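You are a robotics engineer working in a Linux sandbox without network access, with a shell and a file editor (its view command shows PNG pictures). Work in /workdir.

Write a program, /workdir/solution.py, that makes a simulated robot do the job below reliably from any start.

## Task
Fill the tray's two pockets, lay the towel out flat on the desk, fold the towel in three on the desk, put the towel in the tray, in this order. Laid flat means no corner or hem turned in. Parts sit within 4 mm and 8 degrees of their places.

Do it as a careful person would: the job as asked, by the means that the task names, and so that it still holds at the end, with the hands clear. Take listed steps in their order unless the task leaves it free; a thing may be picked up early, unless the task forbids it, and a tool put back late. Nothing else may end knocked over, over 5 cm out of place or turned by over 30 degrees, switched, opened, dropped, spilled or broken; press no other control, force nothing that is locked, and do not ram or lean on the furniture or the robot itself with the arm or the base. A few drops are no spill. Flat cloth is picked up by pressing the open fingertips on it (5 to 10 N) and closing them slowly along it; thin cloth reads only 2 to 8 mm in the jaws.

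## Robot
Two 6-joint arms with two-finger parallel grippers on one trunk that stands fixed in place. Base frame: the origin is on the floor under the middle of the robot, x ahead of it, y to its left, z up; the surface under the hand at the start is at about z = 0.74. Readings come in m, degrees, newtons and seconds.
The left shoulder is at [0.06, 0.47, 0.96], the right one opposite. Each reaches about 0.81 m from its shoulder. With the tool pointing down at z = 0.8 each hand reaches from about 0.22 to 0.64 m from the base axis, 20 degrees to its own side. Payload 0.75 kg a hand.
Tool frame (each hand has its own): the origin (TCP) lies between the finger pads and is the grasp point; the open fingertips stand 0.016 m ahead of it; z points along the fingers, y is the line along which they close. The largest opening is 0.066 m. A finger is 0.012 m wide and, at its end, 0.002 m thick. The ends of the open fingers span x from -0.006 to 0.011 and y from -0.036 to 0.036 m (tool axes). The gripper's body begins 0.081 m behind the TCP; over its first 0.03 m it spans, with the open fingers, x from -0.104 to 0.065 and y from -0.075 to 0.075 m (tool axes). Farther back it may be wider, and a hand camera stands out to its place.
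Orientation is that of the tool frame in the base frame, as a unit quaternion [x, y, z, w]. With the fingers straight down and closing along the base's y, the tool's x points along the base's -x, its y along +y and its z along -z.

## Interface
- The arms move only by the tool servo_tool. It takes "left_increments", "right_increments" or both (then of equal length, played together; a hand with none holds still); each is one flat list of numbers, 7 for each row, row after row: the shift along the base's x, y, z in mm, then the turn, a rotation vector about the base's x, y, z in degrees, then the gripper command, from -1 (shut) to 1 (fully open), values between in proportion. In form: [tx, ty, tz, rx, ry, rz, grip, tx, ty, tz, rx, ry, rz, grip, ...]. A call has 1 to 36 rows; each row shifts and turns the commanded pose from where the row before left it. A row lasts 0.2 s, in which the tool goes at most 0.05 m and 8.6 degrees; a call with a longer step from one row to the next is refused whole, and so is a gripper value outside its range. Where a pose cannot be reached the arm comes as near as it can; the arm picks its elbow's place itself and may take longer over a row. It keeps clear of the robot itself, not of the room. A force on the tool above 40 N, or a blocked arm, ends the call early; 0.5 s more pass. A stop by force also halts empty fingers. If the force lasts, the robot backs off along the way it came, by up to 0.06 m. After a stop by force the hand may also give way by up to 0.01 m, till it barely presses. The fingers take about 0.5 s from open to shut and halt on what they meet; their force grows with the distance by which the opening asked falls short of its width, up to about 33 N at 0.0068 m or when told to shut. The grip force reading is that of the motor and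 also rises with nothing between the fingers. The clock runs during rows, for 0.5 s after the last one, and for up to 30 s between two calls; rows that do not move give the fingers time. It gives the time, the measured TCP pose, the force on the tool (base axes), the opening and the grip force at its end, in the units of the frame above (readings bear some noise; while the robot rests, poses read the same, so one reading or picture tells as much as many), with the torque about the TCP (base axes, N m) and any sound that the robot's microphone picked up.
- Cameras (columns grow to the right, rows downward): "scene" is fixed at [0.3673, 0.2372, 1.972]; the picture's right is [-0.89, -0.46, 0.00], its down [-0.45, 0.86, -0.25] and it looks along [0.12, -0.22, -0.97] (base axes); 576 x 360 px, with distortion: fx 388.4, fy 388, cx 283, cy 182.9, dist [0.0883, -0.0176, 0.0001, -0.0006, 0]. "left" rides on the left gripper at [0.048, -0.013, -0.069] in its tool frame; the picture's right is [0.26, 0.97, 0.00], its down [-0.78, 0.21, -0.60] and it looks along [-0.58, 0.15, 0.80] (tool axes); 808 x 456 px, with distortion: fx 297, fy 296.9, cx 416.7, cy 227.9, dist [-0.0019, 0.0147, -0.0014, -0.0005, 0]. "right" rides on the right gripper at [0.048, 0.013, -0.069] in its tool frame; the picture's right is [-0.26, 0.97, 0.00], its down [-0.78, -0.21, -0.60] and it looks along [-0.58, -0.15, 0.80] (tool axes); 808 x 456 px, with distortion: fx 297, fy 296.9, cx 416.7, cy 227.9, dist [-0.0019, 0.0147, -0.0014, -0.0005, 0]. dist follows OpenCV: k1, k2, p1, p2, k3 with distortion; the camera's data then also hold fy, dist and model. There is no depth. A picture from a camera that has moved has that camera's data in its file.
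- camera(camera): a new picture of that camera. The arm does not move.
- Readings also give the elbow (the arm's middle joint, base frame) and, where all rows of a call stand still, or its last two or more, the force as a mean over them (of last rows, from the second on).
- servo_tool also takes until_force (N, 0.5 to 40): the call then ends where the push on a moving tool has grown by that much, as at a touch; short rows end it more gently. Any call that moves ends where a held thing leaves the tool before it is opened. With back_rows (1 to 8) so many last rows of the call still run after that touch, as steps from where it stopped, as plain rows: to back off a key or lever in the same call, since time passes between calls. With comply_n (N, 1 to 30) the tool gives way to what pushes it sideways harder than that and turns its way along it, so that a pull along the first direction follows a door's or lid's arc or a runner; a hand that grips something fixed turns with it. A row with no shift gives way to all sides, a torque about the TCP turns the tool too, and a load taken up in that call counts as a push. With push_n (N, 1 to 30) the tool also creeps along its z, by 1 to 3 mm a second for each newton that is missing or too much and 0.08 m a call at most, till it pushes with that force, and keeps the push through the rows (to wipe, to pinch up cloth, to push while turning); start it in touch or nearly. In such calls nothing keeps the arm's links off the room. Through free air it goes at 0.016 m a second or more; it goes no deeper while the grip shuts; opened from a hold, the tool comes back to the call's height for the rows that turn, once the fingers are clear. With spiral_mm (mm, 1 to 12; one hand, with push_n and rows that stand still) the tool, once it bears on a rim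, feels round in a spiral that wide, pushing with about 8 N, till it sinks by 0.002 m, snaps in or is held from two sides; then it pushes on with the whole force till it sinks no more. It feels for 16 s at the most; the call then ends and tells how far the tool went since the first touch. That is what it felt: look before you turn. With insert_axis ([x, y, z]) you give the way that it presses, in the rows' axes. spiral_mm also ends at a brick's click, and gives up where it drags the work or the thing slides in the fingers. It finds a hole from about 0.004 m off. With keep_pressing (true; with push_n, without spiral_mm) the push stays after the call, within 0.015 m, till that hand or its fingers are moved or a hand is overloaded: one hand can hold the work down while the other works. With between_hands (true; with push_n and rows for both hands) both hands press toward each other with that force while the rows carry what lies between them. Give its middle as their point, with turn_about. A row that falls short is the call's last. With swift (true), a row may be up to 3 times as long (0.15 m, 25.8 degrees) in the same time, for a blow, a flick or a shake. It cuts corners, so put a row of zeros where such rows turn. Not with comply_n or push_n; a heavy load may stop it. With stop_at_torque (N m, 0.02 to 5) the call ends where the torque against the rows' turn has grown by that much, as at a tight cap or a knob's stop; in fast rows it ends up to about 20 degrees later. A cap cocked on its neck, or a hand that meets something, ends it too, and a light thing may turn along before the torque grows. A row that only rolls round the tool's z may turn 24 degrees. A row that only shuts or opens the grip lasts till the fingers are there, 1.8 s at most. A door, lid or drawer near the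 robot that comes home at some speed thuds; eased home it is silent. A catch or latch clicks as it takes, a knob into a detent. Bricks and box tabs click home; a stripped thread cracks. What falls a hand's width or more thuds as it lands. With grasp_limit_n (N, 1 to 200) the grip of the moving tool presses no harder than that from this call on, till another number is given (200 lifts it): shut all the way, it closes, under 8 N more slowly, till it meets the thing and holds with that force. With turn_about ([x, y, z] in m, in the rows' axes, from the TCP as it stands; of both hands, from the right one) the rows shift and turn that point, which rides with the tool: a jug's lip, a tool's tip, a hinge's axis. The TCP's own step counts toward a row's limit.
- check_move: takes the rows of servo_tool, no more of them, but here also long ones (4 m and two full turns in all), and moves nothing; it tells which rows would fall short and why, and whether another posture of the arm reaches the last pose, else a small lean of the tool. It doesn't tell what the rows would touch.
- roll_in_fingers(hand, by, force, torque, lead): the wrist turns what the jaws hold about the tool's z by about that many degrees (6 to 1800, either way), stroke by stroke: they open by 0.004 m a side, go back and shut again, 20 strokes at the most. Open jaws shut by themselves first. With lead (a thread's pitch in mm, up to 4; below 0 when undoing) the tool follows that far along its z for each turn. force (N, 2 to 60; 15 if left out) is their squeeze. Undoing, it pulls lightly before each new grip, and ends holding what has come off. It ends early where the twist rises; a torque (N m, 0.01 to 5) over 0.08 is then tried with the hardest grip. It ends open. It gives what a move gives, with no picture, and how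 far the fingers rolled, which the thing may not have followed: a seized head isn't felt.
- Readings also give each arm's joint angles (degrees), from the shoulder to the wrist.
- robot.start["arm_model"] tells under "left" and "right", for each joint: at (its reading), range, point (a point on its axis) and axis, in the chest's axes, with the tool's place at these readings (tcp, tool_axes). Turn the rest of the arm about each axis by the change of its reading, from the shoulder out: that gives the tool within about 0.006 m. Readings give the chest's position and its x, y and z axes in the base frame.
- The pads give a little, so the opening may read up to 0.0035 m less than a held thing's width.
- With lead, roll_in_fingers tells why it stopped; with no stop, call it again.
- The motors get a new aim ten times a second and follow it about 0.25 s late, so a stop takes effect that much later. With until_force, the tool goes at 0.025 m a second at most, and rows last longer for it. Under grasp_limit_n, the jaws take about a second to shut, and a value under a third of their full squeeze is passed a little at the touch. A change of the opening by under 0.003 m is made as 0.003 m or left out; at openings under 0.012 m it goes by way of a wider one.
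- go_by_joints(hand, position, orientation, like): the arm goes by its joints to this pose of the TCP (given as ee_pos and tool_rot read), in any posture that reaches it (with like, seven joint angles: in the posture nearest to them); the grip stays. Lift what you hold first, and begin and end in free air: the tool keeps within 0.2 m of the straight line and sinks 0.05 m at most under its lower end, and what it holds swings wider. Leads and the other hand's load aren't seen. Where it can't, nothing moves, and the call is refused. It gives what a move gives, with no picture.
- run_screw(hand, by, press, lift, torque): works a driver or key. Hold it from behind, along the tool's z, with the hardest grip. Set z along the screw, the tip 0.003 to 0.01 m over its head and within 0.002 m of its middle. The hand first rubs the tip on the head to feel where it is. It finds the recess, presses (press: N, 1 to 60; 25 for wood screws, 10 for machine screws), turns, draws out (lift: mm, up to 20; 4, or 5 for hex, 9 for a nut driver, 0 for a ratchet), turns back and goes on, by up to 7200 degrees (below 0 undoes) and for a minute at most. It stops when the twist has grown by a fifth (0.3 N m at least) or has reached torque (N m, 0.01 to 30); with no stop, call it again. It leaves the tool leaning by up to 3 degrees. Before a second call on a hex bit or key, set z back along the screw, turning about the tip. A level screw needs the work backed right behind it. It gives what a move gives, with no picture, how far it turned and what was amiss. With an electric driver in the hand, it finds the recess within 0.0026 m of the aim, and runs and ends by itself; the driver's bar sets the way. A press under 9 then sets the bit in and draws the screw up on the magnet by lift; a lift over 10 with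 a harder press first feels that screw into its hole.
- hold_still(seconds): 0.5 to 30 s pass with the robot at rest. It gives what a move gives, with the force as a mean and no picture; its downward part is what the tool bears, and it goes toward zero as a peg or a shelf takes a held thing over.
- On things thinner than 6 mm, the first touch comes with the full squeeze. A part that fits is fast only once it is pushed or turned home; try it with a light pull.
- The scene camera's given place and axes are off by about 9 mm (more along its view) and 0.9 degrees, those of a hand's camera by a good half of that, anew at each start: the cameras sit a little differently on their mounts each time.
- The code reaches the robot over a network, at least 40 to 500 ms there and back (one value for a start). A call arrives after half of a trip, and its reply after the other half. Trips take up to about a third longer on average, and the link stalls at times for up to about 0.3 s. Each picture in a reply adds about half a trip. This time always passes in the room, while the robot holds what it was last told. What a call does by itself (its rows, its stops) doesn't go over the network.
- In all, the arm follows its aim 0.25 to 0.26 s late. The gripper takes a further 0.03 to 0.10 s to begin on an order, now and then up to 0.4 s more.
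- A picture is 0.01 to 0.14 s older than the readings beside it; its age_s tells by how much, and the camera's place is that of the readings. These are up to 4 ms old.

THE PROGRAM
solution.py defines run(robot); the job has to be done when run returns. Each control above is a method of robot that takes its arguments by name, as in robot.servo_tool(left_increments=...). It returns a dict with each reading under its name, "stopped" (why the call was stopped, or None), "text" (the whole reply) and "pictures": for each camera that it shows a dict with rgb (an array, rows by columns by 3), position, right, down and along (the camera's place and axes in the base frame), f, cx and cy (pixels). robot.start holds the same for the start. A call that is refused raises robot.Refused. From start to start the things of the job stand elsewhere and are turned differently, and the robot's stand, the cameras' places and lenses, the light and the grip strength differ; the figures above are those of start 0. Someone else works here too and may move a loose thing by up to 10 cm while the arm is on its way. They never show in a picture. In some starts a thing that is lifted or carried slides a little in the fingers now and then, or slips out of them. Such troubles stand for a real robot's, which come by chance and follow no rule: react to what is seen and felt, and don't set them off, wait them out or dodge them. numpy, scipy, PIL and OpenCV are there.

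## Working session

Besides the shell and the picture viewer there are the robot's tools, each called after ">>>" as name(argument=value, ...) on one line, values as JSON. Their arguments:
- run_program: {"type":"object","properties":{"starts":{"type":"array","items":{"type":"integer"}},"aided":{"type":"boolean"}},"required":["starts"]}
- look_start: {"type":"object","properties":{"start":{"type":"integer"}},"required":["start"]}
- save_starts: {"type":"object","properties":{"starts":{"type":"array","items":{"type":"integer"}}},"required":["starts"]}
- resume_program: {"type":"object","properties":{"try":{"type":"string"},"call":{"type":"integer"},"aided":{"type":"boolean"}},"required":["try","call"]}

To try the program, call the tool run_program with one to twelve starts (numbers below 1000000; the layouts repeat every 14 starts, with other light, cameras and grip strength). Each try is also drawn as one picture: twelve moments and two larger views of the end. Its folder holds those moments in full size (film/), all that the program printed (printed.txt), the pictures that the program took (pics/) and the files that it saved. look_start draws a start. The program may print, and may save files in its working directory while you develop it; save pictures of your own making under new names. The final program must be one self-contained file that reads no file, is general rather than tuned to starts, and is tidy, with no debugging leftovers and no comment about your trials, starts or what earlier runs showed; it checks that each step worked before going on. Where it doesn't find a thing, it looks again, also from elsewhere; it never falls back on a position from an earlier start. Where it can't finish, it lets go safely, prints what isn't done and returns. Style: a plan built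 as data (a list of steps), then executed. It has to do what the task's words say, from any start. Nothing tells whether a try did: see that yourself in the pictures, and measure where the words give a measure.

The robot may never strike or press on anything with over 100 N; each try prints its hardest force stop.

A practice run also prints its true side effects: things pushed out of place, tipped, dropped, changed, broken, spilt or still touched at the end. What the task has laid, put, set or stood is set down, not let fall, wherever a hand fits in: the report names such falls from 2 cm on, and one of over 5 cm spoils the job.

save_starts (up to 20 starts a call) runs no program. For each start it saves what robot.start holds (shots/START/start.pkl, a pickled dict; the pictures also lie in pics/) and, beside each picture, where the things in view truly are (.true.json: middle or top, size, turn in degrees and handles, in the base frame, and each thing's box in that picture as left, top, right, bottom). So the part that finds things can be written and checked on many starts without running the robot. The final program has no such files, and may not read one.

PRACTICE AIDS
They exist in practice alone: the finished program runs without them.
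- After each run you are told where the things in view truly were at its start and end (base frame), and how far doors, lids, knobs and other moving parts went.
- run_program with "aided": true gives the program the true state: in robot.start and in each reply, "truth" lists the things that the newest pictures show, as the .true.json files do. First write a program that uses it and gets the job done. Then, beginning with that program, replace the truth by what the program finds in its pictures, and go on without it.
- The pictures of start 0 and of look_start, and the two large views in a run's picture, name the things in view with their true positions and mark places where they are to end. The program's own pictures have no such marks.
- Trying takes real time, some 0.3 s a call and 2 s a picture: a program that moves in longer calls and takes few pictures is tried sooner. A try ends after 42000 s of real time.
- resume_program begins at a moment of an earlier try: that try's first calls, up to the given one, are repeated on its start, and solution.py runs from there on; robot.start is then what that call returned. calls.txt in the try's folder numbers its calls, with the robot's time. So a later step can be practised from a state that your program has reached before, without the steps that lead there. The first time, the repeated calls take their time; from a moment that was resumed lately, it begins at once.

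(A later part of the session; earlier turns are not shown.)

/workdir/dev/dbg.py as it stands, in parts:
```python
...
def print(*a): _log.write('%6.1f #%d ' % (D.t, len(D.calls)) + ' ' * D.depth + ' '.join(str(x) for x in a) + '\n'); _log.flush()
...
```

```bash
cd /workdir && cat dev/src/z_plan.py && cat dev/src/d_rig.py
```

```text
# ---------------------------------------------------------------- the plan

@dataclass
class Step:
    """A piece of the job. Its action raises Trouble unless it worked; the plan then goes back by so many steps."""
    aim: str
    action: callable
    arguments: tuple = ()
    back: int = 0
    tries: int = 6


PATIENCE = 1800.0  # seconds after which a step that fails is not tried again
PLAN = [
    Step('find desk and tray', survey, tries=3),
    Step('bring the jar to the right hand', bring, (JAR,)),
    Step('set the jar into its pocket', insert, (JAR,), back=1),
    Step('bring the soap to the right hand', bring, (SOAP,)),
    Step('set the soap into its pocket', insert, (SOAP,), back=1),
    Step('take a corner of the towel', take_corner, tries=25),
    Step('take the opposite corner', take_tail, back=1, tries=8),
    Step('take a neighbouring corner', take_neighbour, back=2, tries=10),
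    Step('spread the towel', spread, back=3),
    Step('lay the towel flat', flatten, back=4),
    Step('fold the near third over', fold_near_third, back=1),
    Step('fold the far third over', fold_far_third, back=6),
    Step('see that the towel is folded in three', check_folds, back=7),
    Step('lay the towel into the tray', stow, back=1),
]


def free_hands(rig):
    """Sets down whatever the hands hold, opens them and lifts them clear."""
    shut = [hand for hand, arm in rig.arms.items() if arm.jaw == 0]
    hand = max(shut, key=lambda hand: rig.arms[hand].width, default=None)
    try:
        if hand and rig.arms[hand].width > 0.02:
            pose = rig.arms[hand].pose
            level = RIM_Z if rig.model.over_tray(pose, 0.02) else DESK_Z
            rig.go({hand: moved(pose, z=min(level + 0.04 - pose[2], 0))}, step=0.008, touching=True)
        elif hand and rig.arms[hand].width > 0.001:
            rig.go({OTHER[hand]: Leg(jaw=OPEN)})
            (lay_aside if rig.arms[hand].pose[2] > 1.0 else put_down)(rig, hand)
    except Halt:
        pass
    for hand, arm in rig.arms.items():
        try:
            rig.go({hand: [Leg(jaw=OPEN), moved(arm.pose, z=max(TRAVEL_Z - arm.pose[2], 0))]}, step=0.02)
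        except Halt:
            pass


def run(robot):
    rig = Rig(robot)
    number, failures = 0, [0] * len(PLAN)
    while number < len(PLAN):
        step = PLAN[number]
        try:
            step.action(rig, *step.arguments)
            number += 1
        except Trouble as trouble:
            print(f'Could not {step.aim}: {trouble}.')
            free_hands(rig)
            failures[number] += 1
            if failures[number] == step.tries or rig.time > PATIENCE:
                print('Not done:', '; '.join(step.aim for step in PLAN[number - step.back:]))
                return
            number -= step.back
    rig.park()
    print('Done.')


# ---------------------------------------------------------------- moving

OPEN = 0.066
ROW_SHIFT, ROW_TURN, CALL_ROWS = 0.0495, 8.5, 36
JOINT_PLAY = vec(0.2, 0.45, 0.32, 0.06, 0.02, 0.17)
HAND_CORNERS = np.array([(x, y, -0.081) for x in (-0.104, 0.065) for y in (-0.04, 0.04)]
                        + [(0, -0.075, -0.081), (0, 0.075, -0.081), (0.068, 0, -0.06)])
PARKED = {hand: vec(0.26, 0.48 * SIDE[hand], 1.08, 0, -12, 0) for hand in HANDS}
TRAVEL_Z = 0.9
STRAIGHT_ELBOW = 12.0


class Halt(Trouble):
    """The robot ended a move early."""


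def leaning(point, yaw, lean=0.0, roll=0.0):
    """The pose whose fingers lean toward the side that the hand's camera looks to, and roll along the jaws."""
    return vec(*point, yaw, *(lean * toward(yaw) + roll * toward(yaw + 90)))


def outward(hand, point, lean=0.0):
    """The pose of a hand that points away from its shoulder."""
    return leaning(point, bearing_of(hand, point), lean)


def moved(pose, x=0.0, y=0.0, z=0.0):
    return pose + vec(x, y, z, 0, 0, 0)


def is_clear(hand, pose, jaw):
    """Whether the hand keeps off the desk and off the robot's own platform and shoulder."""
    axes = axes_of(pose)
    body = pose[:3] + HAND_CORNERS @ axes.T
    fingers = [np.linspace((tip, side * (jaw / 2 + 0.003), 0.016), (root, side * (jaw / 2 + 0.04), -0.075), 12)
               for tip, root in ((-0.006, -0.02), (0.011, 0.03)) for side in (-1, 1)]
    points = np.r_[body, pose[:3] + np.concatenate(fingers) @ axes.T]
    on_platform = (points[:, 0] < PLATFORM_END + 0.018) & (points[:, 2] < PLATFORM_Z + 0.008)
    on_shoulder = (norm(points[:, :2] - SHOULDER[hand][:2]) < 0.105) & (points[:, 2] < 0.94)
    return body[:, 2].min() > DESK_Z + 0.008 and not np.any(on_platform | on_shoulder)


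def limited(v, length):
    return v * min(1.0, length / max(norm(v), 1e-9))


@dataclass
class Leg:
    """A straight piece of a hand's way, which takes at least so many rows; None keeps what was."""
    pose: np.ndarray = None
    jaw: float = None
    rows: int = 1


class Arm:
    """Turns true poses into rows. Friction keeps each joint a fixed play behind its aim, so the rows lead by that."""

    def __init__(self, hand, model, reading):
        self.hand, self.model, self.jaw = hand, model, OPEN
        self.read(reading)
        self.resume()

    def read(self, reading):
        self.joints = inverse(self.hand, vec(*reading[self.hand + '_ee_pos']),
                              quaternion_axes(reading[self.hand + '_tool_rot']))
        self.width, self.force = reading[self.hand + '_gripper_width'], vec(*reading[self.hand + '_ft_force'])
        self.is_locked = reading[self.hand + '_joint angles'][3] < STRAIGHT_ELBOW

    @property
    def tool(self):
        return self.model.tool(self.hand, self.joints)

    @property
    def measured(self):
        return pose_of(self.hand, *self.tool)

    def reaches(self, pose, jaw=OPEN):
        q = self.model.joints(self.hand, pose)
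        return (self.model.wrist_span(self.hand, pose) < WORKING_SPAN and q[1] < 69 and 15 < q[4] < 120
                and np.all(np.abs(q) < 170) and is_clear(self.hand, pose, jaw))

    def reaching(self, pose):
        """A pose with as much more lean away from the shoulder as the arm needs to get there with ease."""
        bearing = bearing_of(self.hand, pose)
        for lean in range(88):
            leant = vec(*pose[:3], bearing + wrap(pose[3] - bearing), *(pose[4:] + lean * toward(bearing)))
            if self.model.wrist_span(self.hand, leant) < EASY_SPAN:
                break
        return leant

    def anchor(self):
        """Counts further rows from where the joints are, so that the next move makes up what the last one missed."""
        self.aim = self.joints
        self.command = forward(self.hand, self.joints + JOINT_PLAY * self.slack)

    def resume(self):
        """Goes on from where the hand has come to rest."""
        self.pose, self.slack = self.measured, np.zeros(6)
        self.jaw = min(self.width, OPEN) if self.jaw else 0.0
        self.anchor()

    def row(self, pose, jaw):
        joints = self.model.joints(self.hand, pose)
        self.slack = np.clip(self.slack + (joints - self.aim) / 0.06, -1, 1)
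        self.aim, self.pose, self.jaw = joints, pose, jaw
        point, axes = forward(self.hand, joints + JOINT_PLAY * self.slack)
        shift = limited(point - self.command[0], ROW_SHIFT)
        rotation = limited(rotvec(axes @ self.command[1].T), ROW_TURN)
        self.command = (self.command[0] + shift, turn(*rotation) @ self.command[1])
        return [float(value) for value in (*(1000 * shift), *rotation, np.clip(2 * jaw / OPEN - 1, -1, 1))]


class Rig:
    """The robot in true coordinates, with what has been seen of the loose things."""

    def __init__(self, robot):
        self.robot, self.model = robot, Model(robot.start)
        self.arms = {hand: Arm(hand, self.model, robot.start) for hand in HANDS}
        self.parts, self.searches = {}, Counter()
        self.towel, self.skews, self.let_go_at, self.hang = None, dict.fromkeys(HANDS, 0), None, TOWEL_LENGTH
        self.time = robot.start['time']

    def look(self, name):
        picture = self.robot.camera(camera=name)['pictures'][name]
        if name in HANDS:
            return self.model.view(name, picture, self.arms[name].joints, self.arms[name].width)
        return self.model.view(name, picture)

    def go(self, ways, step=0.045, touching=False):
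        """Moves hands along their ways, leg by leg together; touching tells that they end pressed on something."""
        ways = {hand: [leg if isinstance(leg, Leg) else Leg(leg) for leg in (way if isinstance(way, list) else [way])]
                for hand, way in ways.items()}
        paths = {hand: [vec(*self.arms[hand].pose, self.arms[hand].jaw)] for hand in ways}
        for legs in zip(*ways.values()):
            goals = [vec(*(path[-1][:6] if leg.pose is None else leg.pose), path[-1][6] if leg.jaw is None else leg.jaw)
                     for leg, path in zip(legs, paths.values())]
            count = max(max(leg.rows, norm((goal - path[-1])[:3]) / step, norm((goal - path[-1])[3:6]) / 7.5)
                        for leg, goal, path in zip(legs, goals, paths.values()))
            for goal, path in zip(goals, paths.values()):
                path.extend(np.linspace(path[-1], goal, int(np.ceil(count - 1e-6)) + 1)[1:])
        for first in range(1, len(next(iter(paths.values()))), CALL_ROWS):
            self.play({hand: path[first:first + CALL_ROWS] for hand, path in paths.items()}, touching)

    def play(self, paths, touching):
        rows = {hand + '_increments': sum((self.arms[hand].row(point[:6], point[6]) for point in path), [])
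                for hand, path in paths.items()}
        try:
            reading = self.robot.servo_tool(**rows)
        except self.robot.Refused as refusal:
            reading = dict(self.robot.hold_still(seconds=0.5), stopped=str(refusal))
        self.time = reading['time']
        for hand, arm in self.arms.items():
            arm.read(reading)
            if hand in paths and (reading['stopped'] or norm(arm.tool[0] - arm.pose[:3]) > 0.035):
                arm.resume()
            elif hand in paths and not touching:
                arm.anchor()
        locked = [hand for hand in paths if self.arms[hand].is_locked]
        for hand in locked:
            self.unlock(hand)
        if reading['stopped'] or locked:
            raise Halt(reading['stopped'] or 'an arm was overstretched')

    def unlock(self, hand):
        """Bends an elbow that has swung through its straight place, from where no row brings it back."""
        arm = self.arms[hand]
        x, y, z = arm.tool[0] - vec(*(0.08 * toward(bearing_of(hand, arm.pose))), 0)
        joints = self.model.joints(hand, arm.reaching(outward(hand, (x, y, max(z, TRAVEL_Z)))))
        point, axes = forward(hand, joints)
        try:
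            arm.read(self.robot.go_by_joints(hand=hand, position=point.tolist(), like=np.insert(joints, 2, 0).tolist(),
                                             orientation=Rotation.from_matrix(axes).as_quat().tolist()))
        except self.robot.Refused as refusal:
            raise Halt(str(refusal)) from None
        arm.resume()

    def bear(self, ways, step=0.045):
        """A move onto something, which may as well end early at the robot's force limit."""
        try:
            self.go(ways, step, touching=True)
        except Halt as halt:
            if 'force' not in str(halt):
                raise

    def settle(self, hand, pose, within=0.0008):
        """Repeats a small move until the hand has got there."""
        for _ in range(4):
            miss = self.arms[hand].measured - pose
            if norm(miss[:3]) < within and norm(miss[3:]) < 900 * within:
                break
            self.go({hand: Leg(pose, rows=2)})

    def travel(self, goals, jaw=None):
        """Takes empty hands to poses by a way that is well above everything on the desk."""
        ways = {}
        for hand, goal in goals.items():
            start, reaching = self.arms[hand].pose, self.arms[hand].reaching
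            height = TRAVEL_Z * (norm(goal[:2] - start[:2]) > 0.03 or abs(goal[3] - start[3]) > 30)
            if norm(goal - start) > 1e-6 or jaw not in (None, self.arms[hand].jaw):
                above = [reaching(moved(pose, z=height - pose[2])) if pose[2] < height else pose for pose in (start, goal)]
                ways[hand] = [above[0], Leg(above[1], jaw), goal]
        if ways:
            self.go(ways)

    def park(self, hands=HANDS):
        self.travel({hand: PARKED[hand] for hand in hands}, OPEN)


# ---------------------------------------------------------------- the survey

def covered(rig, view, *placings):
    """The pixels of a view in which loose things may hide edges of desk and tray."""
    mask = cv2.dilate((towel_evidence(view) > 0.5).astype(np.uint8), np.ones((9, 9), np.uint8))
    for part, placing in (*rig.parts.items(), *placings):
        corners = view.camera.project(placing.corners(part)).clip(-2000, 3000).astype(np.int32)
        cv2.fillConvexPoly(mask, cv2.convexHull(corners), 1)
        cv2.polylines(mask, [cv2.convexHull(corners)], True, 1, 13)
    return mask


def locate_tray(rig):
    """Finds the tray afresh, if need be with the right hand's camera; returns the scene camera's view."""
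    rig.park()
    scene = rig.look('scene')
    tray = rough_tray(scene)
    for y in (-0.3, -0.4, -0.15):
        if tray is None:
            rig.travel({'right': leaning((0.42, y, 1.13), -90, -8)}, OPEN)
            tray = rough_tray(rig.look('right'))
    if tray is None:
        raise Trouble('the tray is not to be seen')
    rig.model.assume('tray', tray)
    return scene


def calibrate(rig, views):
    """Fits one hand's views in turn; if too few agree, the first has misled, and another one begins."""
    model = rig.model
    for view in views[:3]:
        model.fit_fingers(view)
    state, cov = model.state.copy(), model.cov.copy()
    for first in range(len(views)):
        if sum(model.fit_room(view, covered(rig, view)) for view in views[first:] + views[:first]) >= 4:
            return
        model.state, model.cov = state.copy(), cov.copy()
    raise Trouble('the edges of desk and tray do not fit the hands\' pictures')


def survey(rig):
    """Finds desk and tray, and calibrates both arms and all cameras on their edges."""
    model = rig.model
    scene = locate_tray(rig)
    model.assume('desk', rough_desk(scene, model.over_tray(ROOM.xy, 0.02)))
    model.fit_room(scene, covered(rig, scene))
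    x, y, _ = model.tray
    stations = [(leaning((0.30, 0.30, 1.05), -10, -15), leaning((0.36, -0.12, 1.0), 85, 12)),
                (PARKED['left'], leaning((x - 0.15, y, 1.02), 0, -10)),
                (leaning((0.38, 0.42, 0.95), -100), leaning((x - 0.02, y + 0.05, 0.95), -90)),
                (leaning((0.45, 0.12, 0.97), -100, 10), leaning((x - 0.15, y + 0.03, 0.9), 0)),
                (leaning((0.33, 0.18, 0.95), 20), leaning((x - 0.13, y - 0.02, 0.88), 90))]
    views = {hand: [] for hand in HANDS}
    for poses in stations:
        rig.go(dict(zip(HANDS, poses)))
        for hand in HANDS:
            views[hand].append(rig.look(hand))
    calibrate(rig, views['right'][1:] + views['right'][:1])
    calibrate(rig, views['left'])
```

```bash
cd /workdir && cat dev/src/c_towel_sight.py && cat dev/ls/t7.py && cat dev/x4.py && cat dev/mock2.py | head -80
```

```text
# ---------------------------------------------------------------- seeing the towel

TOWEL_LENGTH, TOWEL_WIDTH, CLOTH = 0.415, 0.277, 0.006
MAP = Grid((0.13, -0.56), (0.9, 0.56), 0.002)
NEAR, FAR = -1, 1


@dataclass
class Corner:
    """A tip of the outline, the two sides that run from it, and how far it falls short of their crossing."""
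    point: np.ndarray
    inward: np.ndarray
    sides: np.ndarray
    bluntness: float

    @property
    def angle(self):
        return abs(wrap(heading(self.sides[0]) - heading(self.sides[1])))

    @property
    def is_clean(self):
        return abs(self.angle - 90) < 11 and self.bluntness < 0.0105

    def side_toward(self, point):
        return self.sides[np.argmax(self.sides @ (point - self.point))]


class Outline:
    """The towel seen from above, from several views of which the nearest counts most."""

    def __init__(self, model, views, z=DESK_Z + CLOTH / 2):
        self.views, self.z = views, z
        points, votes = MAP.points(z), 0.0
        for view in views:
            vote = np.round(sample(towel_evidence(view) * (1 - view.hidden), view.camera.project(points)))
            weight = (view.camera.place[2] - z) / norm(points - view.camera.place) ** 3
            votes = votes + weight * np.where(vote < 0, -3, vote)
        votes[~model.on_desk(MAP.xy, -0.005)] = -1
        seen = ndimage.binary_opening(votes > 0, np.ones((2, 2)))
        unseen, nearest = ndimage.distance_transform_edt(~seen & (votes >= 0), return_indices=True)
        patches = ndimage.label(seen[tuple(nearest)])[0]
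        self.mask = ndimage.binary_fill_holes(patches == 1 + np.argmax(np.bincount(patches[seen], minlength=2)[1:]))
        self.area = self.mask.sum() * MAP.cell ** 2
        self.rim = np.zeros((0, 2))
        if np.sum(seen & self.mask) > 250:
            cells = max(cv2.findContours(self.mask.astype(np.uint8), cv2.RETR_EXTERNAL, cv2.CHAIN_APPROX_NONE)[0], key=len)
            loop = MAP.low + MAP.cell * ndimage.gaussian_filter1d(cells[:, 0, ::-1].astype(float), 1, axis=0, mode='wrap')
            length = np.r_[0, np.cumsum(norm(np.diff(loop, axis=0)))]
            self.rim = np.transpose([np.interp(np.arange(0, length[-1], MAP.cell), length, values) for values in loop.T])
            self.centre = MAP.xy[self.mask].mean(0)
            self.guesswork = MAP.cell * MAP.value(unseen, self.rim).max()

    @property
    def found(self):
        return len(self.rim) > 0

    def corner(self, merit):
        """The corner at that point of the rim which has the highest merit."""
        rim = np.roll(self.rim, -np.argmax(merit), axis=0)
        runs = np.array([rim.take(sense * np.arange(12, 44), axis=0, mode='wrap') for sense in (1, -1)])
        sides = unit(runs[:, 16:].mean(1) - runs[:, :16].mean(1))
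        normals = sides[:, ::-1] * vec(-1, 1)
        crossing = np.linalg.lstsq(normals, np.sum(normals * runs.mean(1), 1), rcond=None)[0]
        return Corner(rim[0], unit(runs[:, :12].mean((0, 1)) - rim[0]), sides, norm(rim - crossing).min())

    def tips(self, merit, apart):
        """The corners at all points of the rim that have the highest merit within some distance, the best first."""
        peaks = np.flatnonzero(merit == ndimage.maximum_filter1d(merit, 2 * round(apart / MAP.cell) + 1, mode='wrap'))
        return [self.corner(np.arange(len(merit)) == peak) for peak in peaks[np.argsort(-merit[peaks])]]

    def box(self):
        """The four corners by end (NEAR or FAR) and hand."""
        ahead = toward(wrap(cv2.minAreaRect(self.rim.astype(np.float32))[2], 90))
        return {end: {hand: self.corner(self.rim @ (end * ahead + SIDE[hand] * across(ahead))) for hand in HANDS}
                for end in (NEAR, FAR)}

    def measures(self):
        """The lengths of both sides and of both ends, and how far the rim strays from the box's four lines."""
        box = self.box()
        loop = np.array([box[end][hand].point for end, hand in ((NEAR, 'left'), (FAR, 'left'), (FAR, 'right'), (NEAR, 'right'))])
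        edges = np.roll(loop, -1, axis=0) - loop
        offsets = np.sum((self.rim[:, None] - loop) * unit(edges)[:, ::-1] * vec(-1, 1), -1)
        return norm(edges)[::2], norm(edges)[1::2], np.abs(offsets).min(1).max()

    def short_end(self):
        """The middle of the narrow end that lies more to the right and ahead, and the way inward from there."""
        middle, size, angle = cv2.minAreaRect(self.rim.astype(np.float32))
        along = toward(angle + 90 * (size[1] > size[0]))
        inward = along * np.sign(along @ toward(135))
        return middle - max(size) / 2 * inward, inward

    def is_oblong(self, lengths, widths, strays):
        """Whether it is a straight-sided oblong with measures in the given ranges."""
        length, width, stray = self.measures()
        return stray < strays and all(low < value < high for values, (low, high) in ((length, lengths), (width, widths))
                                      for value in values)

    @property
    def is_flat(self):
        return (self.is_oblong(TOWEL_LENGTH + vec(-0.015, 0.013), TOWEL_WIDTH + vec(-0.0155, 0.012), 0.0115)
                and all(corner.is_clean for end in self.box().values() for corner in end.values()))

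    def upper_flap(self, y):
        """Of two flaps that point at the robot on both sides of y, the side of that whose hem runs on over the other."""
        columns = np.abs(MAP.ys - y) < 0.09
        front = ndimage.gaussian_filter1d(MAP.xs[self.mask[:, columns].argmax(0)], 1.5)
        deepest = 8 + np.argmax(2 * front[8:-8] - front[:-16] - front[16:])
        notch, run = vec(front[deepest], MAP.ys[columns][deepest]), np.arange(0.008, 0.07, MAP.cell)[:, None]
        lightness = np.log(from_above(self.views[0], MAP, self.z)[0][..., 1] + 10)
        furrows = np.clip(ndimage.gaussian_laplace(lightness, 1.4), -0.015, 0.015) * ndimage.binary_erosion(self.mask, iterations=3)
        return max(HANDS, key=lambda side: max(MAP.value(furrows, notch + vec(x, 0) + run * toward(-SIDE[side] * angle)).mean()
                                               for angle in range(36, 81, 3) for x in np.linspace(-0.008, 0.008, 9)))
from local import *
from multiprocessing import Pool
def job(a):
    seed,(yl,yr,slack)=a
    S=load(); rig=restore(S,open('sb/%d.pkl'%seed,'rb').read(),seed); sim=rig.sim; vec=S.vec
    S.FACING=dict(left=yl-rig.skews['left']*(yl!=-90),right=yr-rig.skews['right']*(yr!=90))
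    S.facing=lambda hand,point,tilt=(0,0): vec(*point,S.FACING[hand],tilt[0],tilt[1]-15*S.SIDE[hand])
    span=sim.limit()-slack
    def stretch(rig): rig.go({h:S.Leg(rows=2) for h in S.HANDS}); rig.snap('hang','front'); return span
    S.stretch=stretch
    S.lay_away(rig,span); sim.settle(0.4)
    held=[w for w in (0,1)]; free=[2,3]; w=np.linalg.norm(sim.v[sim.corners[2]]-sim.v[sim.corners[3]])
    e=[min(exposure(sim,c),0.2) for c in free]
    rig.snap('s%d %s w%.0f o%.2f'%(seed,a[1],1000*w,sim.open()))
    return w,sim.open(),0,cv2.resize(rig.pics[-1][:,95:255],None,fx=0.7,fy=0.7,interpolation=3)
if __name__=='__main__':
    seeds=eval(sys.argv[1]); V=eval(sys.argv[2]); r=Pool(2).map(job,[(s,v) for v in V for s in seeds],1); n=len(seeds)
    for k,v in enumerate(V): print(v,' '.join('%3.0f/%.2f'%(1000*x[0],x[1]) for x in r[k*n:k*n+n]))
    montage([x[3] for x in r],n)
_draw = draw
def draw(rig, lines, step=0.045, rest=0):
    _draw(rig, lines, step, rest)
    if D.stack[-1:] == ['take_neighbour'] and rest:
        rig.look('scene'); print('held at', {h: (a.measured[:3].round(3).tolist(), a.width) for h, a in rig.arms.items()}, towel_truth())
def sil_text(r, rig, hand):
    cv2.imwrite('s%03d_%s.png' % (len(D.calls), hand), 255 * r.astype(np.uint8)); t = true('towel'); p = rig.arms[hand].tool[0]
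    return 'L %.3f w %.1f hand %s ' % (SHEET.xs[r.any(1)].max(initial=0), 1000 * rig.arms[hand].width, p) + (t and 'corners-hand %s' % (np.array(t['own_corners']) - p).round(3).tolist() or '')
trace('silhouette', sil_text)
trace('hanging_offsets'); trace('stretch', lambda r, rig: 'asked %.3f F %s %s w %.1f %.1f' % (rig.arms['left'].pose[1] - rig.arms['right'].pose[1], rig.arms['left'].force, rig.arms['right'].force, 1000 * rig.arms['left'].width, 1000 * rig.arms['right'].width))
trace('lies_in_tray', lambda r, rig: 'rim %s %s TRUE %s' % (rig.model.to_tray(rig.towel.rim).min(0), rig.model.to_tray(rig.towel.rim).max(0), (np.array(true('towel')['corners'])[:, :2] - true('gift tray')['centre'][:2]).round(3).tolist()) if true('towel') and rig.towel.found else '')
import sys,pickle,json,inspect,time; sys.path.insert(0,'/workdir/dev')
import mk,os; mk.build()
os.makedirs('/tmp/m',exist_ok=True); os.chdir('/tmp/m')
open('/tmp/m/S.py','w').write(open('/workdir/solution.py').read()); sys.path.insert(0,'/tmp/m')
import S
from S import *
from builtins import print
from scipy.spatial.transform import Rotation as Rot
np.set_printoptions(precision=3,suppress=True,linewidth=200)
def rect(x0,x1,y0=-0.138,y1=0.139): return [(x0,y0),(x1,y0),(x1,y1),(x0,y1)]
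class Mock:
    class Refused(Exception): pass
    def __init__(s,n):
        s.start=pickle.load(open(f'/workdir/shots/{n}/start.pkl','rb')); s.r={k:v for k,v in s.start.items() if k!='pictures'}; s.r['stopped']=None; s.r['text']=''
        s.P={h:(vec(*s.r[h+'_ee_pos']),quaternion_axes(s.r[h+'_tool_rot'])) for h in HANDS}; s.q={h:inverse(h,*s.P[h]) for h in HANDS}
        s.mount=Model(s.start).mount; s.n=0; s.shape=None; s.after=[]
    def where(s): return '/'.join(f.function for f in inspect.stack()[::-1] if f.filename.endswith('S.py') and f.function not in('go','play','g','call','camera','servo_tool'))
    def servo_tool(s,**kw):
        s.n+=1
        for h in HANDS:
            if h+'_increments' not in kw: continue
            rows=np.array(kw[h+'_increments']).reshape(-1,7); p,R=s.P[h]; msg={}
            for r in rows:
                assert norm(r[:3])<=50 and norm(r[3:6])<=8.6 and abs(r[6])<=1,r
                p=p+r[:3]/1000; R=turn(*r[3:6])@R; q=inverse(h,p,R); pose=pose_of(h,p,R); w=(r[6]+1)*0.033
                if rig.model.wrist_span(h,pose)>0.592: msg['reach']=pose
                if q[4]>122 or q[4]<19 or abs(q[3])>170 or abs(q[5])>170 or q[1]>71: msg['limit']=q.round()
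                if np.abs(q-s.q[h]).max()>30: msg['jump']=q.round()
                if not is_clear(h,pose,w): msg['clear']=pose
                s.q[h]=q
            if msg: print(' call',s.n,s.where(),h,msg)
            s.P[h]=(p,R); s.r[h+'_ee_pos']=list(p); s.r[h+'_tool_rot']=Rot.from_matrix(R).as_quat(); s.r[h+'_gripper_width']=max(w,0.004)
        if s.after and ('release' in s.where() or 'drop' in s.where()): s.shape=s.after.pop(0)
        s.r['time']+=len(rows)*.2+.7; return dict(s.r)
    def hold_still(s,seconds): return dict(s.r)
    def camera(s,camera):
        p=dict(s.start['pictures'][camera])
        if camera in HANDS:
            pt,R=s.P[camera]; A=R@s.mount[camera][1]; p.update(position=pt+R@s.mount[camera][0],right=A[:,0],down=A[:,1],along=A[:,2])
        c=Camera.of(p); H,W=p['rgb'].shape[:2]; v,u=np.mgrid[:H,:W]; g=c.ground(np.c_[u.ravel(),v.ravel()],0.743).reshape(H,W,3)
        shape=s.pulled if s.where().endswith('fold_near_third/look/look') else s.shape
        m=np.zeros((1000,1400),np.uint8); cv2.fillPoly(m,[np.round((np.array(shape)+(0,0.7))*1000).astype(np.int32)[:,::-1]],1)
        t=cv2.remap(m,((g[...,1]+0.7)*1000).astype(np.float32),(g[...,0]*1000).astype(np.float32),cv2.INTER_NEAREST)
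        p['rgb']=np.where(t[...,None]>0,(60,150,140),(200,155,85)).astype(np.uint8); return dict(pictures={camera:p})
S.refit_tray=lambda *a: True
HANG=[0.47]
S.silhouette=lambda rig,hand: (SHEET.xy[...,0]<(HANG[0] if hand=='left' else 0.25))&(np.abs(SHEET.xy[...,1]-0.01)<0.075)
for n in map(int,sys.argv[1:]):
    m=Mock(n); rig=Rig(Recorder(m)); rig.model.gain=dict.fromkeys(('left','right','scene'),np.float32(1)); T={t['name']:t for t in json.load(open(f'/workdir/shots/{n}/pics/000_scene.true.json'))['things']}
    d=T['desk']['top']; rig.model.assume('desk',(d[0],d[1],*DESK_HALF)); rig.model.assume('tray',(*T['gift tray']['centre'][:2],0))
    c=vec(*T['towel']['centre'][:2]); A=vec(*T['towel']['own_corners'][2][:2]); a=heading(A-c)
    m.shape=[A]+[c+0.1*toward(a+k) for k in range(50,311,20)]; rig.towel=Outline(rig.model,[rig.look('scene')]); m.pulled=rect(0.3,0.57)
    def do(f,shape=None,after=(),*a):
        if shape is not None: m.shape=shape
        m.after=list(after); t=m.r['time']; t0=time.time()
        try: f(rig,*a); print(f.__name__,'ok %.0f s, cpu %.1f'%(m.r['time']-t,time.time()-t0))
        except Trouble as e: print(f.__name__,'TROUBLE',e)
    tail=[(0.37,0.0),(0.47,0.04),(0.6,0.3),(0.5,0.35),(0.38,0.1)]
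    do(take_corner,None,[tail])
    do(take_tail,tail)
    do(take_neighbour,[(0.57,0.17),(0.36,0.06),(0.42,-0.03),(0.36,-0.13),(0.56,-0.23)])
    do(spread)
    do(flatten,[(0.34,-0.14),(0.7,-0.1),(0.7,0.11),(0.34,0.137)],[rect(0.28,0.695)])
    do(fold_near_third,None,[rect(0.278,0.57)])
    do(fold_far_third,None,[rect(0.278,0.428)])
    do(check_folds)
    t=T['gift tray']['centre']; do(stow,None,[rect(t[0]-0.1,t[0]+0.177,t[1]-0.075,t[1]+0.075)])
    HANG[0]=0.3; do(take_corner,None,[tail]); do(free_hands,None,[tail])
    for k in range(3): do(take_corner,None,[tail]); do(free_hands,None,[tail])
    HANG[0]=0.47
    do(flatten,[(0.34,-0.11),(0.37,-0.14),(0.7,-0.1),(0.7,0.11),(0.34,0.137)],[rect(0.34,0.75),rect(0.28,0.695)])
```

```bash
cd /workdir && grep -nE "Could not|Done|Not done|STOPPED|> (take_corner|take_n|take_body|fetch|flatten|lay_away|lay_toward|fold_near|fold_far|check|stow)|Error|UNLOCK|SHORT|silhouette" runs/020_start104/log.txt | tail -30; ls runs/020_start104 | head -60; cat dev/pc.py
```

```text
169: 497.1 #272 Could not lay the towel flat: the towel does not lie flat.
171: 499.7 #274 > take_corner 
178: 527.9 #287  < silhouette  left = arr L 0.462 w 3.8 hand [ 0.269 -0.113  1.275] corners-hand [[-0.07, -0.089, -0.438], [0.062, -0.065, -0.352], [0.032, 0.013, -0.016], [-0.03, -0.063, -0.18]] [0.0s]
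186: 545.3 #297 > take_neighbour 
195: 575.4 #311  > lay_away  0.142
197: 587.9 #315 > flatten 
200: 590.1 #319 Could not lay the towel flat: the towel offers no hold where one is needed.
202: 592.6 #321 > take_corner 
209: 626.6 #334  < silhouette  left = arr L 0.472 w 4.8 hand [ 0.268 -0.113  1.275] corners-hand [[0.016, -0.019, -0.024], [0.012, 0.019, -0.215], [-0.077, -0.058, -0.457], [0.06, -0.013, -0.366]] [0.0s]
217: 649.8 #344 > take_neighbour 
226: 673.4 #357  > lay_away  0.186
228: 684.4 #360 > flatten 
236: 695.2 #369  > lay_away  0.185
245: 715.5 #381  > lay_toward  0.238 0.325
248: 729.7 #388 > fold_near_third 
258: 748.2 #401 > fold_far_third 
264: 763.2 #409 > check_folds 
267: 765.6 #413 > stow 
274: 788.8 #425   < silhouette  right = arr L 0.250 w 9.6 hand [ 0.336 -0.142  1.093] corners-hand [[0.03, -0.015, -0.249], [0.036, -0.035, -0.001], [-0.075, -0.012, 0.02], [-0.057, -0.007, -0.249]] [0.0s]
275: 788.8 #425 Could not lay the towel into the tray: the towel does not hang folded from the hand.
278: 816.9 #435 > check_folds 
281: 821.0 #439 Could not see that the towel is folded in three: the folds are askew.
283: 823.6 #441 > take_corner 
290: 853.6 #454  < silhouette  left = arr L 0.072 w 10.6 hand [ 0.268 -0.115  1.275] corners-hand [[-0.001, -0.031, -0.016], [-0.051, -0.095, -0.005], [-0.001, 0.02, 0.004], [-0.021, -0.027, -0.101]] [0.0s]
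291: 853.6 #454 Could not take a corner of the towel: the towel hangs too short for that.
294: 871.5 #462 > take_corner 
312:    rig.hang = min(SHEET.xs[silhouette(rig, 'left').any(1)].max(initial=TOWEL_WIDTH), FULL_HANG)
317:  File "solution.py", line 1635, in silhouette
328:    if D.t > D.limit: raise RuntimeError('time limit')
330:RuntimeError: time limit
calls.txt
film
film.png
log.pkl
log.txt
o091_take_corner.png
o094_take_corner.png
o104_take_tail.png
o106_take_tail.png
o117_take_neighbour.png
o119_take_neighbour.png
o129_flatten.png
o132_flatten.png
o136_flatten.png
o142_take_corner.png
o145_take_corner.png
o155_take_tail.png
o157_take_tail.png
o169_take_neighbour.png
o171_take_neighbour.png
o182_flatten.png
o188_take_corner.png
o191_take_corner.png
o202_take_tail.png
o204_take_tail.png
o215_take_neighbour.png
o217_take_neighbour.png
o227_flatten.png
o233_take_corner.png
o236_take_corner.png
o246_take_tail.png
o248_take_tail.png
o260_take_neighbour.png
o262_take_neighbour.png
o272_flatten.png
o278_take_corner.png
o281_take_corner.png
o291_take_tail.png
o293_take_tail.png
o305_take_neighbour.png
o307_take_neighbour.png
o319_flatten.png
o325_take_corner.png
o328_take_corner.png
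o338_take_tail.png
o340_take_tail.png
o352_take_neighbour.png
o354_take_neighbour.png
o364_flatten.png
o367_flatten.png
o376_flatten.png
o379_flatten.png
o388_flatten.png
o391_fold_near_third.png
o395_fold_near_third.png
o401_fold_near_third.png
o404_fold_far_third.png
o413_check_folds.png
o418_stow.png
o439_check_folds.png
# pc.py run cols scale calls... : pictures by call number (log.txt numbering); run may change inline as @run
import sys,pickle,glob,os,cv2,numpy as np
args=sys.argv[1:]; run=args[0]; cols=int(args[1]); sc=float(args[2]); ims=[]
def files(run):
    d='/workdir/runs/'+run; L=pickle.load(open(d+'/log.pkl','rb'))
    fs=sorted(glob.glob(d+'/pics/*.png'),key=lambda f:int(os.path.basename(f).split('_')[0]))
    return dict(zip([k+1 for k,c in enumerate(L['calls']) if c[0]=='camera'],fs[3:]))
F=files(run)
for a in args[3:]:
    if a[0]=='@': run=a[1:]; F=files(run); continue
    for k in ([int(a)] if '-' not in a else [k for k in F if int(a.split('-')[0])<=k<=int(a.split('-')[1])]):
        im=cv2.resize(cv2.imread(F[k]),(int(808*sc),int(456*sc))); cv2.putText(im,'%s #%d %s'%(run[-7:],k,F[k].split('_')[-1][:-4]),(3,14),0,0.5,(0,255,255),1); ims.append(im)
while len(ims)%cols: ims.append(ims[0]*0)
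cv2.imwrite('/workdir/dev/v.png',np.vstack([np.hstack(ims[i:i+cols]) for i in range(0,len(ims),cols)]))
```

```bash
cd /workdir && sed -n 264,282p runs/020_start104/log.txt | cut -c1-330; python3 dev/pc.py 020_start104 3 0.6 410-454; ls runs/020_start104/s*.png
```

```text
 763.2 #409 > check_folds 
 765.6 #413  outline ['left', 'right', 'scene'] area 0.36 c [ 0.335 -0.001] L [144. 139.] W [280. 270.] stray 9 guess 2 flat False corners (261,132 a87 b9) (268,-138 a89 b7) (405,140 a89 b3) (407,-140 a85 b6)
 765.6 #413      TOWEL open 0.34 top 0.772 [[0.388, 0.134, 0.748], [0.393, -0.137, 0.754], [0.265, -0.144, 0.755], [0.259, 0.131, 0.764]]
 765.6 #413 > stow 
 773.5 #416  < refit_tray  right = True tray [ 0.448 -0.331  0.051] desk [[ 0.204 -0.481]
 [ 0.8    0.509]] TRUE ([0.445, -0.335, 0.757], -90.0) [0.1s]
 777.4 #418  outline ['left', 'right', 'scene', 'right'] area 0.36 c [0.336 0.001] L [142. 138.] W [279. 273.] stray 8 guess 2 flat False corners (262,133 a87 b9) (270,-139 a89 b4) (404,140 a92 b1) (408,-139 a87 b4)
 777.4 #418      TOWEL open 0.34 top 0.772 [[0.388, 0.134, 0.748], [0.393, -0.137, 0.754], [0.265, -0.144, 0.755], [0.259, 0.131, 0.764]]
 783.2 #422  pressed right [ 0.341 -0.121  0.757  0.444 -0.046  6.   ] deeper 7.9 miss [-1.2 -1.   3.3] F [-2.0, -2.5, 12.4]
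 786.2 #423  shut True right w 9.9 span 0.351
 788.8 #425   < silhouette  right = arr L 0.250 w 9.6 hand [ 0.336 -0.142  1.093] corners-hand [[0.03, -0.015, -0.249], [0.036, -0.035, -0.001], [-0.075, -0.012, 0.02], [-0.057, -0.007, -0.249]] [0.0s]
 788.8 #425 Could not lay the towel into the tray: the towel does not hang folded from the hand.
 788.8 #425 > free_hands 
 789.6 #426  > lay_aside  right
 816.9 #435 > check_folds 
 821.0 #439  outline ['left', 'right', 'scene'] area 0.15 c [0.451 0.053] L [131.  95.] W [101. 130.] stray 20 guess 1 flat False corners (376,101 a58 b38) (423,-20 a106 b10) (507,107 a106 b8) (515,6 a83 b27)
 821.0 #439      TOWEL open 0.15 top 0.836 [[0.43, -0.003, 0.743], [0.366, 0.045, 0.783], [0.457, -0.015, 0.834], [0.494, 0.016, 0.743]]
 821.0 #439 Could not see that the towel is folded in three: the folds are askew.
 821.0 #439 > free_hands 
runs/020_start104/s100_left.png
runs/020_start104/s151_left.png
runs/020_start104/s198_left.png
runs/020_start104/s242_left.png
runs/020_start104/s287_left.png
runs/020_start104/s334_left.png
runs/020_start104/s425_right.png
runs/020_start104/s454_left.png
```

View /workdir/dev/v.png

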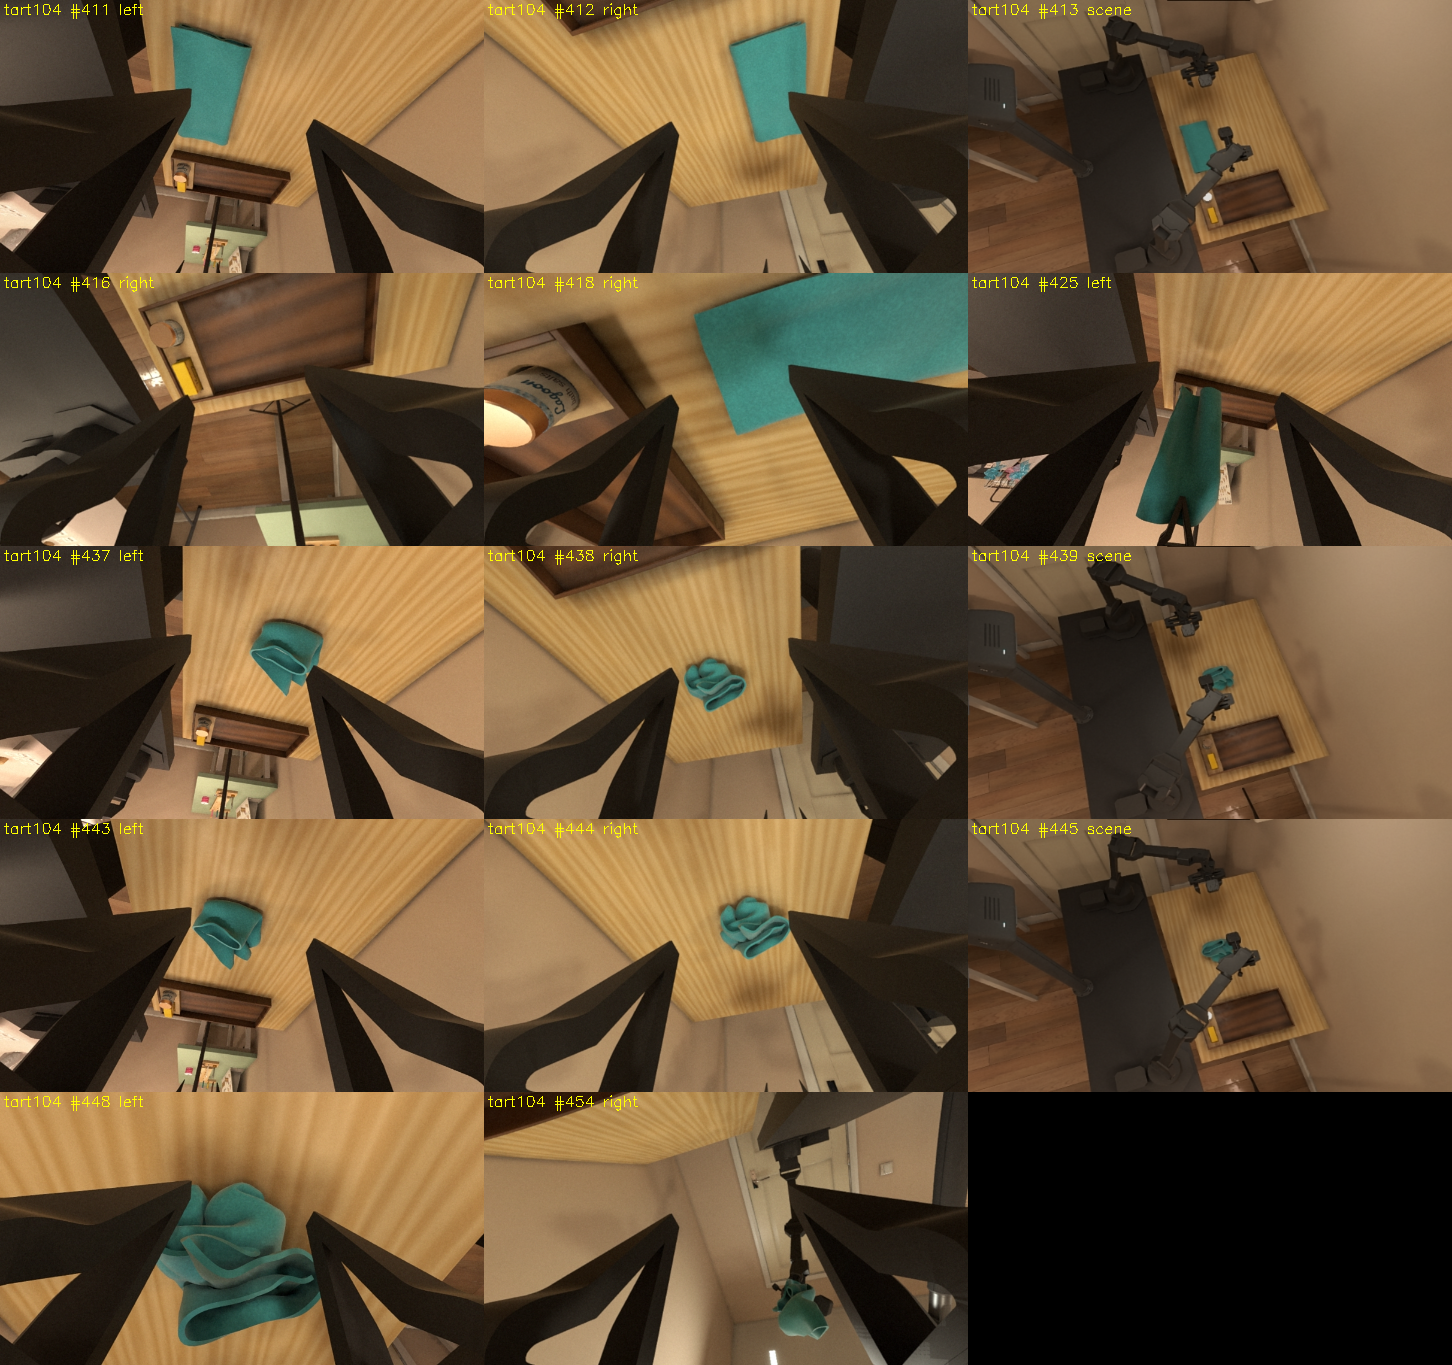

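```bash
cd /workdir && python3 - <<'E'
import glob,cv2,numpy as np
for f in sorted(glob.glob('runs/01[89]_*/s*_right.png')+glob.glob('runs/020_*/s*_right.png')):
    m=cv2.imread(f,0)>0; w=m.sum(1)*2
    print(f[5:], w[::12][:12])
E
grep -nE "Could not|Done|Not done|STOPPED|> (take_corner|take_n|take_body|fetch|flatten|lay_away|lay_toward|fold_near|fold_far|check|stow)|Error|UNLOCK|SHORT|silhouette|lies_in|hanging_off" runs/020_start111/log.txt | cut -c1-260 | tail -32
```

```text
019_start81/s189_right.png [126 130 130 134 134 138 140 140 140 140 106  22]
019_start82/s350_right.png [128 128 124 126 126 126 128 126 128 130  62   0]
019_start83/s225_right.png [104 108 106 106 110 114 114 118 120 124 128  94]
019_start84/s291_right.png [124 126 130 130 130 130 128 126 124 106  82   0]
019_start85/s246_right.png [132 132 130 130 128 124 122 120  72  18   0   0]
019_start87/s248_right.png [124 124 124 124 122 122 118 118 116  90  46   0]
019_start88/s235_right.png [124 126 124 122 118 112 106  86  72   0   0   0]
019_start89/s344_right.png [130 130 130 130 130 128 126 124 110  38   0   0]
019_start93/s209_right.png [130 132 132 134 130 128 128 126 126 122  46   0]
019_start94/s354_right.png [122 120 120 114 114 108 104 104  90  28   0   0]
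020_start103/s174_right.png [130 130 130 126 120 116 112 108  48   0   0   0]
020_start104/s425_right.png [124 118 114 110 108 100  92  88  56   0   0   0]
020_start105/s185_right.png [130 134 138 142 144 146 144 140 136 136 130   0]
020_start106/s200_right.png [128 132 134 138 140 140 142 144 148 148  20   0]
020_start107/s245_right.png [124 126 124 122 120 118 114 110  94  28   0   0]
020_start108/s183_right.png [130 128 130 130 132 130 128 128  96   0   0   0]
020_start109/s214_right.png [122 126 124 122 118 116 110 110 104  40   0   0]
020_start110/s192_right.png [128 130 130 128 126 122 124 118  62   0   0   0]
020_start111/s357_right.png [116 124 126 128 130 134 134 136 138 106  30   0]
99: 432.5 #207 > take_corner 
106: 464.8 #220  < silhouette  left = arr L 0.434 w 4.3 hand [ 0.298 -0.115  1.272] corners-hand [[0.022, -0.01, -0.017], [-0.038, 0.025, -0.208], [0.02, -0.059, -0.424], [-0.037, -0.027, -0.309]] [0.0s]
114: 482.7 #229 > take_neighbour 
123: 511.0 #243  > lay_away  0.193
125: 522.2 #246 > flatten 
128: 524.5 #250 Could not lay the towel flat: the towel offers no hold where one is needed.
130: 527.8 #252 > take_corner 
137: 558.1 #265  < silhouette  left = arr L 0.468 w 4.0 hand [ 0.296 -0.112  1.275] corners-hand [[0.038, -0.123, -0.438], [0.009, 0.001, -0.366], [0.024, -0.001, -0.014], [0.02, -0.004, -0.205]] [0.0s]
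145: 576.5 #274 > take_neighbour 
154: 601.7 #287  > lay_away  0.168
156: 612.8 #290 > flatten 
164: 626.1 #300  > lay_away  0.202
173: 647.5 #312  > lay_toward  0.235 0.325
176: 662.3 #319 > fold_near_third 
186: 682.1 #332 > fold_far_third 
192: 703.1 #340 > check_folds 
195: 705.4 #344 > stow 
202: 731.1 #357   < silhouette  right = arr L 0.280 w 9.9 hand [ 0.338 -0.144  1.092] corners-hand [[-0.03, -0.041, 0.002], [-0.086, 0.011, -0.24], [0.042, 0.018, -0.268], [0.043, -0.031, 0.001]] [0.0s]
203: 731.1 #357  < hanging_offsets  = [-0.015 -0.018]  [0.0s]
210: 752.8 #364  < lies_in_tray  = False rim [-0.116 -0.063] [0.175 0.093] TRUE [[-0.102, -0.065], [0.17, -0.034], [0.164, 0.059], [-0.095, 0.09]] [0.4s]
211: 752.8 #364 Could not lay the towel into the tray: the towel does not lie neatly within the tray.
213: 755.5 #366 > check_folds 
220: 759.3 #370 Could not see that the towel is folded in three: the folds are askew.
222: 762.1 #372 > take_corner 
225: 772.1 #377  > fetch  
226: 775.8 #378   > take_body  right  [ 0.516 -0.386]
236: 840.2 #404  < silhouette  left = arr L 0.436 w 4.7 hand [ 0.294 -0.115  1.276] corners-hand [[-0.021, -0.046, -0.207], [0.041, -0.01, -0.013], [-0.023, -0.024, -0.334], [-0.011, -0.106, -0.42]] [0.0s]
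244: 862.5 #413 > take_neighbour 
253: 887.9 #426  > lay_away  0.187
255: 899.2 #429 > flatten 
280:    if D.t > D.limit: raise RuntimeError('time limit')
282:RuntimeError: time limit
```

```bash
cd /workdir && sed -n 192,222p runs/020_start111/log.txt | cut -c1-300; python3 dev/pc.py 020_start111 3 0.6 342-370
```

```text
 703.1 #340 > check_folds 
 705.4 #344  outline ['left', 'right', 'scene'] area 0.38 c [ 0.336 -0.01 ] L [151. 136.] W [277. 275.] stray 14 guess 2 flat False corners (260,118 a94 b14) (277,-157 a97 b3) (410,129 a85 b7) (412,-148 a93 b3)
 705.4 #344      TOWEL open 0.38 top 0.768 [[0.28, -0.16, 0.748], [0.259, 0.113, 0.747], [0.403, 0.129, 0.749], [0.405, -0.138, 0.762]]
 705.4 #344 > stow 
 714.0 #347  < refit_tray  right = True tray [ 0.491 -0.385  0.006] desk [[ 0.247 -0.534]
 [ 0.842  0.456]] TRUE ([0.495, -0.385, 0.757], -90.0) [0.1s]
 718.1 #349  outline ['left', 'right', 'scene', 'right'] area 0.38 c [ 0.336 -0.011] L [151. 139.] W [277. 275.] stray 14 guess 2 flat False corners (259,117 a95 b13) (277,-157 a95 b5) (409,130 a86 b6) (416,-147 a91 b3)
 718.1 #349      TOWEL open 0.38 top 0.768 [[0.28, -0.16, 0.748], [0.259, 0.113, 0.747], [0.403, 0.129, 0.749], [0.405, -0.138, 0.762]]
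 725.2 #354  pressed right [ 0.343 -0.138  0.755  1.322 -0.138  5.998] deeper 9.0 miss [-0.7  0.   4. ] F [-4.0, -4.6, 13.8]
 728.3 #355  shut True right w 9.9 span 0.363
 731.1 #357   < silhouette  right = arr L 0.280 w 9.9 hand [ 0.338 -0.144  1.092] corners-hand [[-0.03, -0.041, 0.002], [-0.086, 0.011, -0.24], [0.042, 0.018, -0.268], [0.043, -0.031, 0.001]] [0.0s]
 731.1 #357  < hanging_offsets  = [-0.015 -0.018]  [0.0s]
 750.8 #362   < refit_tray  right = True tray [ 0.491 -0.385 -0.005] desk [[ 0.246 -0.534]
 [ 0.842  0.456]] TRUE ([0.495, -0.385, 0.757], -90.0) [0.1s]
 752.8 #364   < refit_tray  right = True tray [ 0.491 -0.385  0.093] desk [[ 0.246 -0.534]
 [ 0.842  0.456]] TRUE ([0.495, -0.385, 0.757], -90.0) [0.1s]
 752.8 #364   outline ['right', 'right'] area 0.33 c [ 0.511 -0.375] L [264. 271.] W [ 92. 150.] stray 20 guess 4 flat False corners (396,-295 a87 b12) (392,-445 a92 b13) (658,-326 a87 b8) (662,-418 a105 b1)
 752.8 #364       TOWEL open 0.33 top 0.791 [[0.662, -0.411, 0.748], [0.393, -0.45, 0.748], [0.388, -0.31, 0.75], [0.642, -0.339, 0.755]]
 752.8 #364  < lies_in_tray  = False rim [-0.116 -0.063] [0.175 0.093] TRUE [[-0.102, -0.065], [0.17, -0.034], [0.164, 0.059], [-0.095, 0.09]] [0.4s]
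 752.8 #364 Could not lay the towel into the tray: the towel does not lie neatly within the tray.
 752.8 #364 > free_hands 
 755.5 #366 > check_folds 
 757.1 #368  < refit_tray  right = True tray [ 0.491 -0.384  0.004] desk [[ 0.246 -0.534]
 [ 0.842  0.456]] TRUE ([0.495, -0.385, 0.757], -90.0) [0.1s]
 759.3 #370  < refit_tray  right = True tray [ 0.491 -0.385  0.023] desk [[ 0.246 -0.534]
 [ 0.842  0.456]] TRUE ([0.495, -0.385, 0.757], -90.0) [0.2s]
 759.3 #370  outline ['right', 'right'] area 0.33 c [ 0.51  -0.375] L [263. 271.] W [ 92. 150.] stray 20 guess 4 flat False corners (396,-294 a86 b13) (393,-444 a92 b14) (657,-324 a84 b9) (663,-416 a104 b2)
 759.3 #370      TOWEL open 0.33 top 0.791 [[0.662, -0.411, 0.748], [0.393, -0.45, 0.748], [0.388, -0.31, 0.75], [0.642, -0.339, 0.755]]
 759.3 #370 Could not see that the towel is folded in three: the folds are askew.
 759.3 #370 > free_hands 
 762.1 #372 > take_corner 
```

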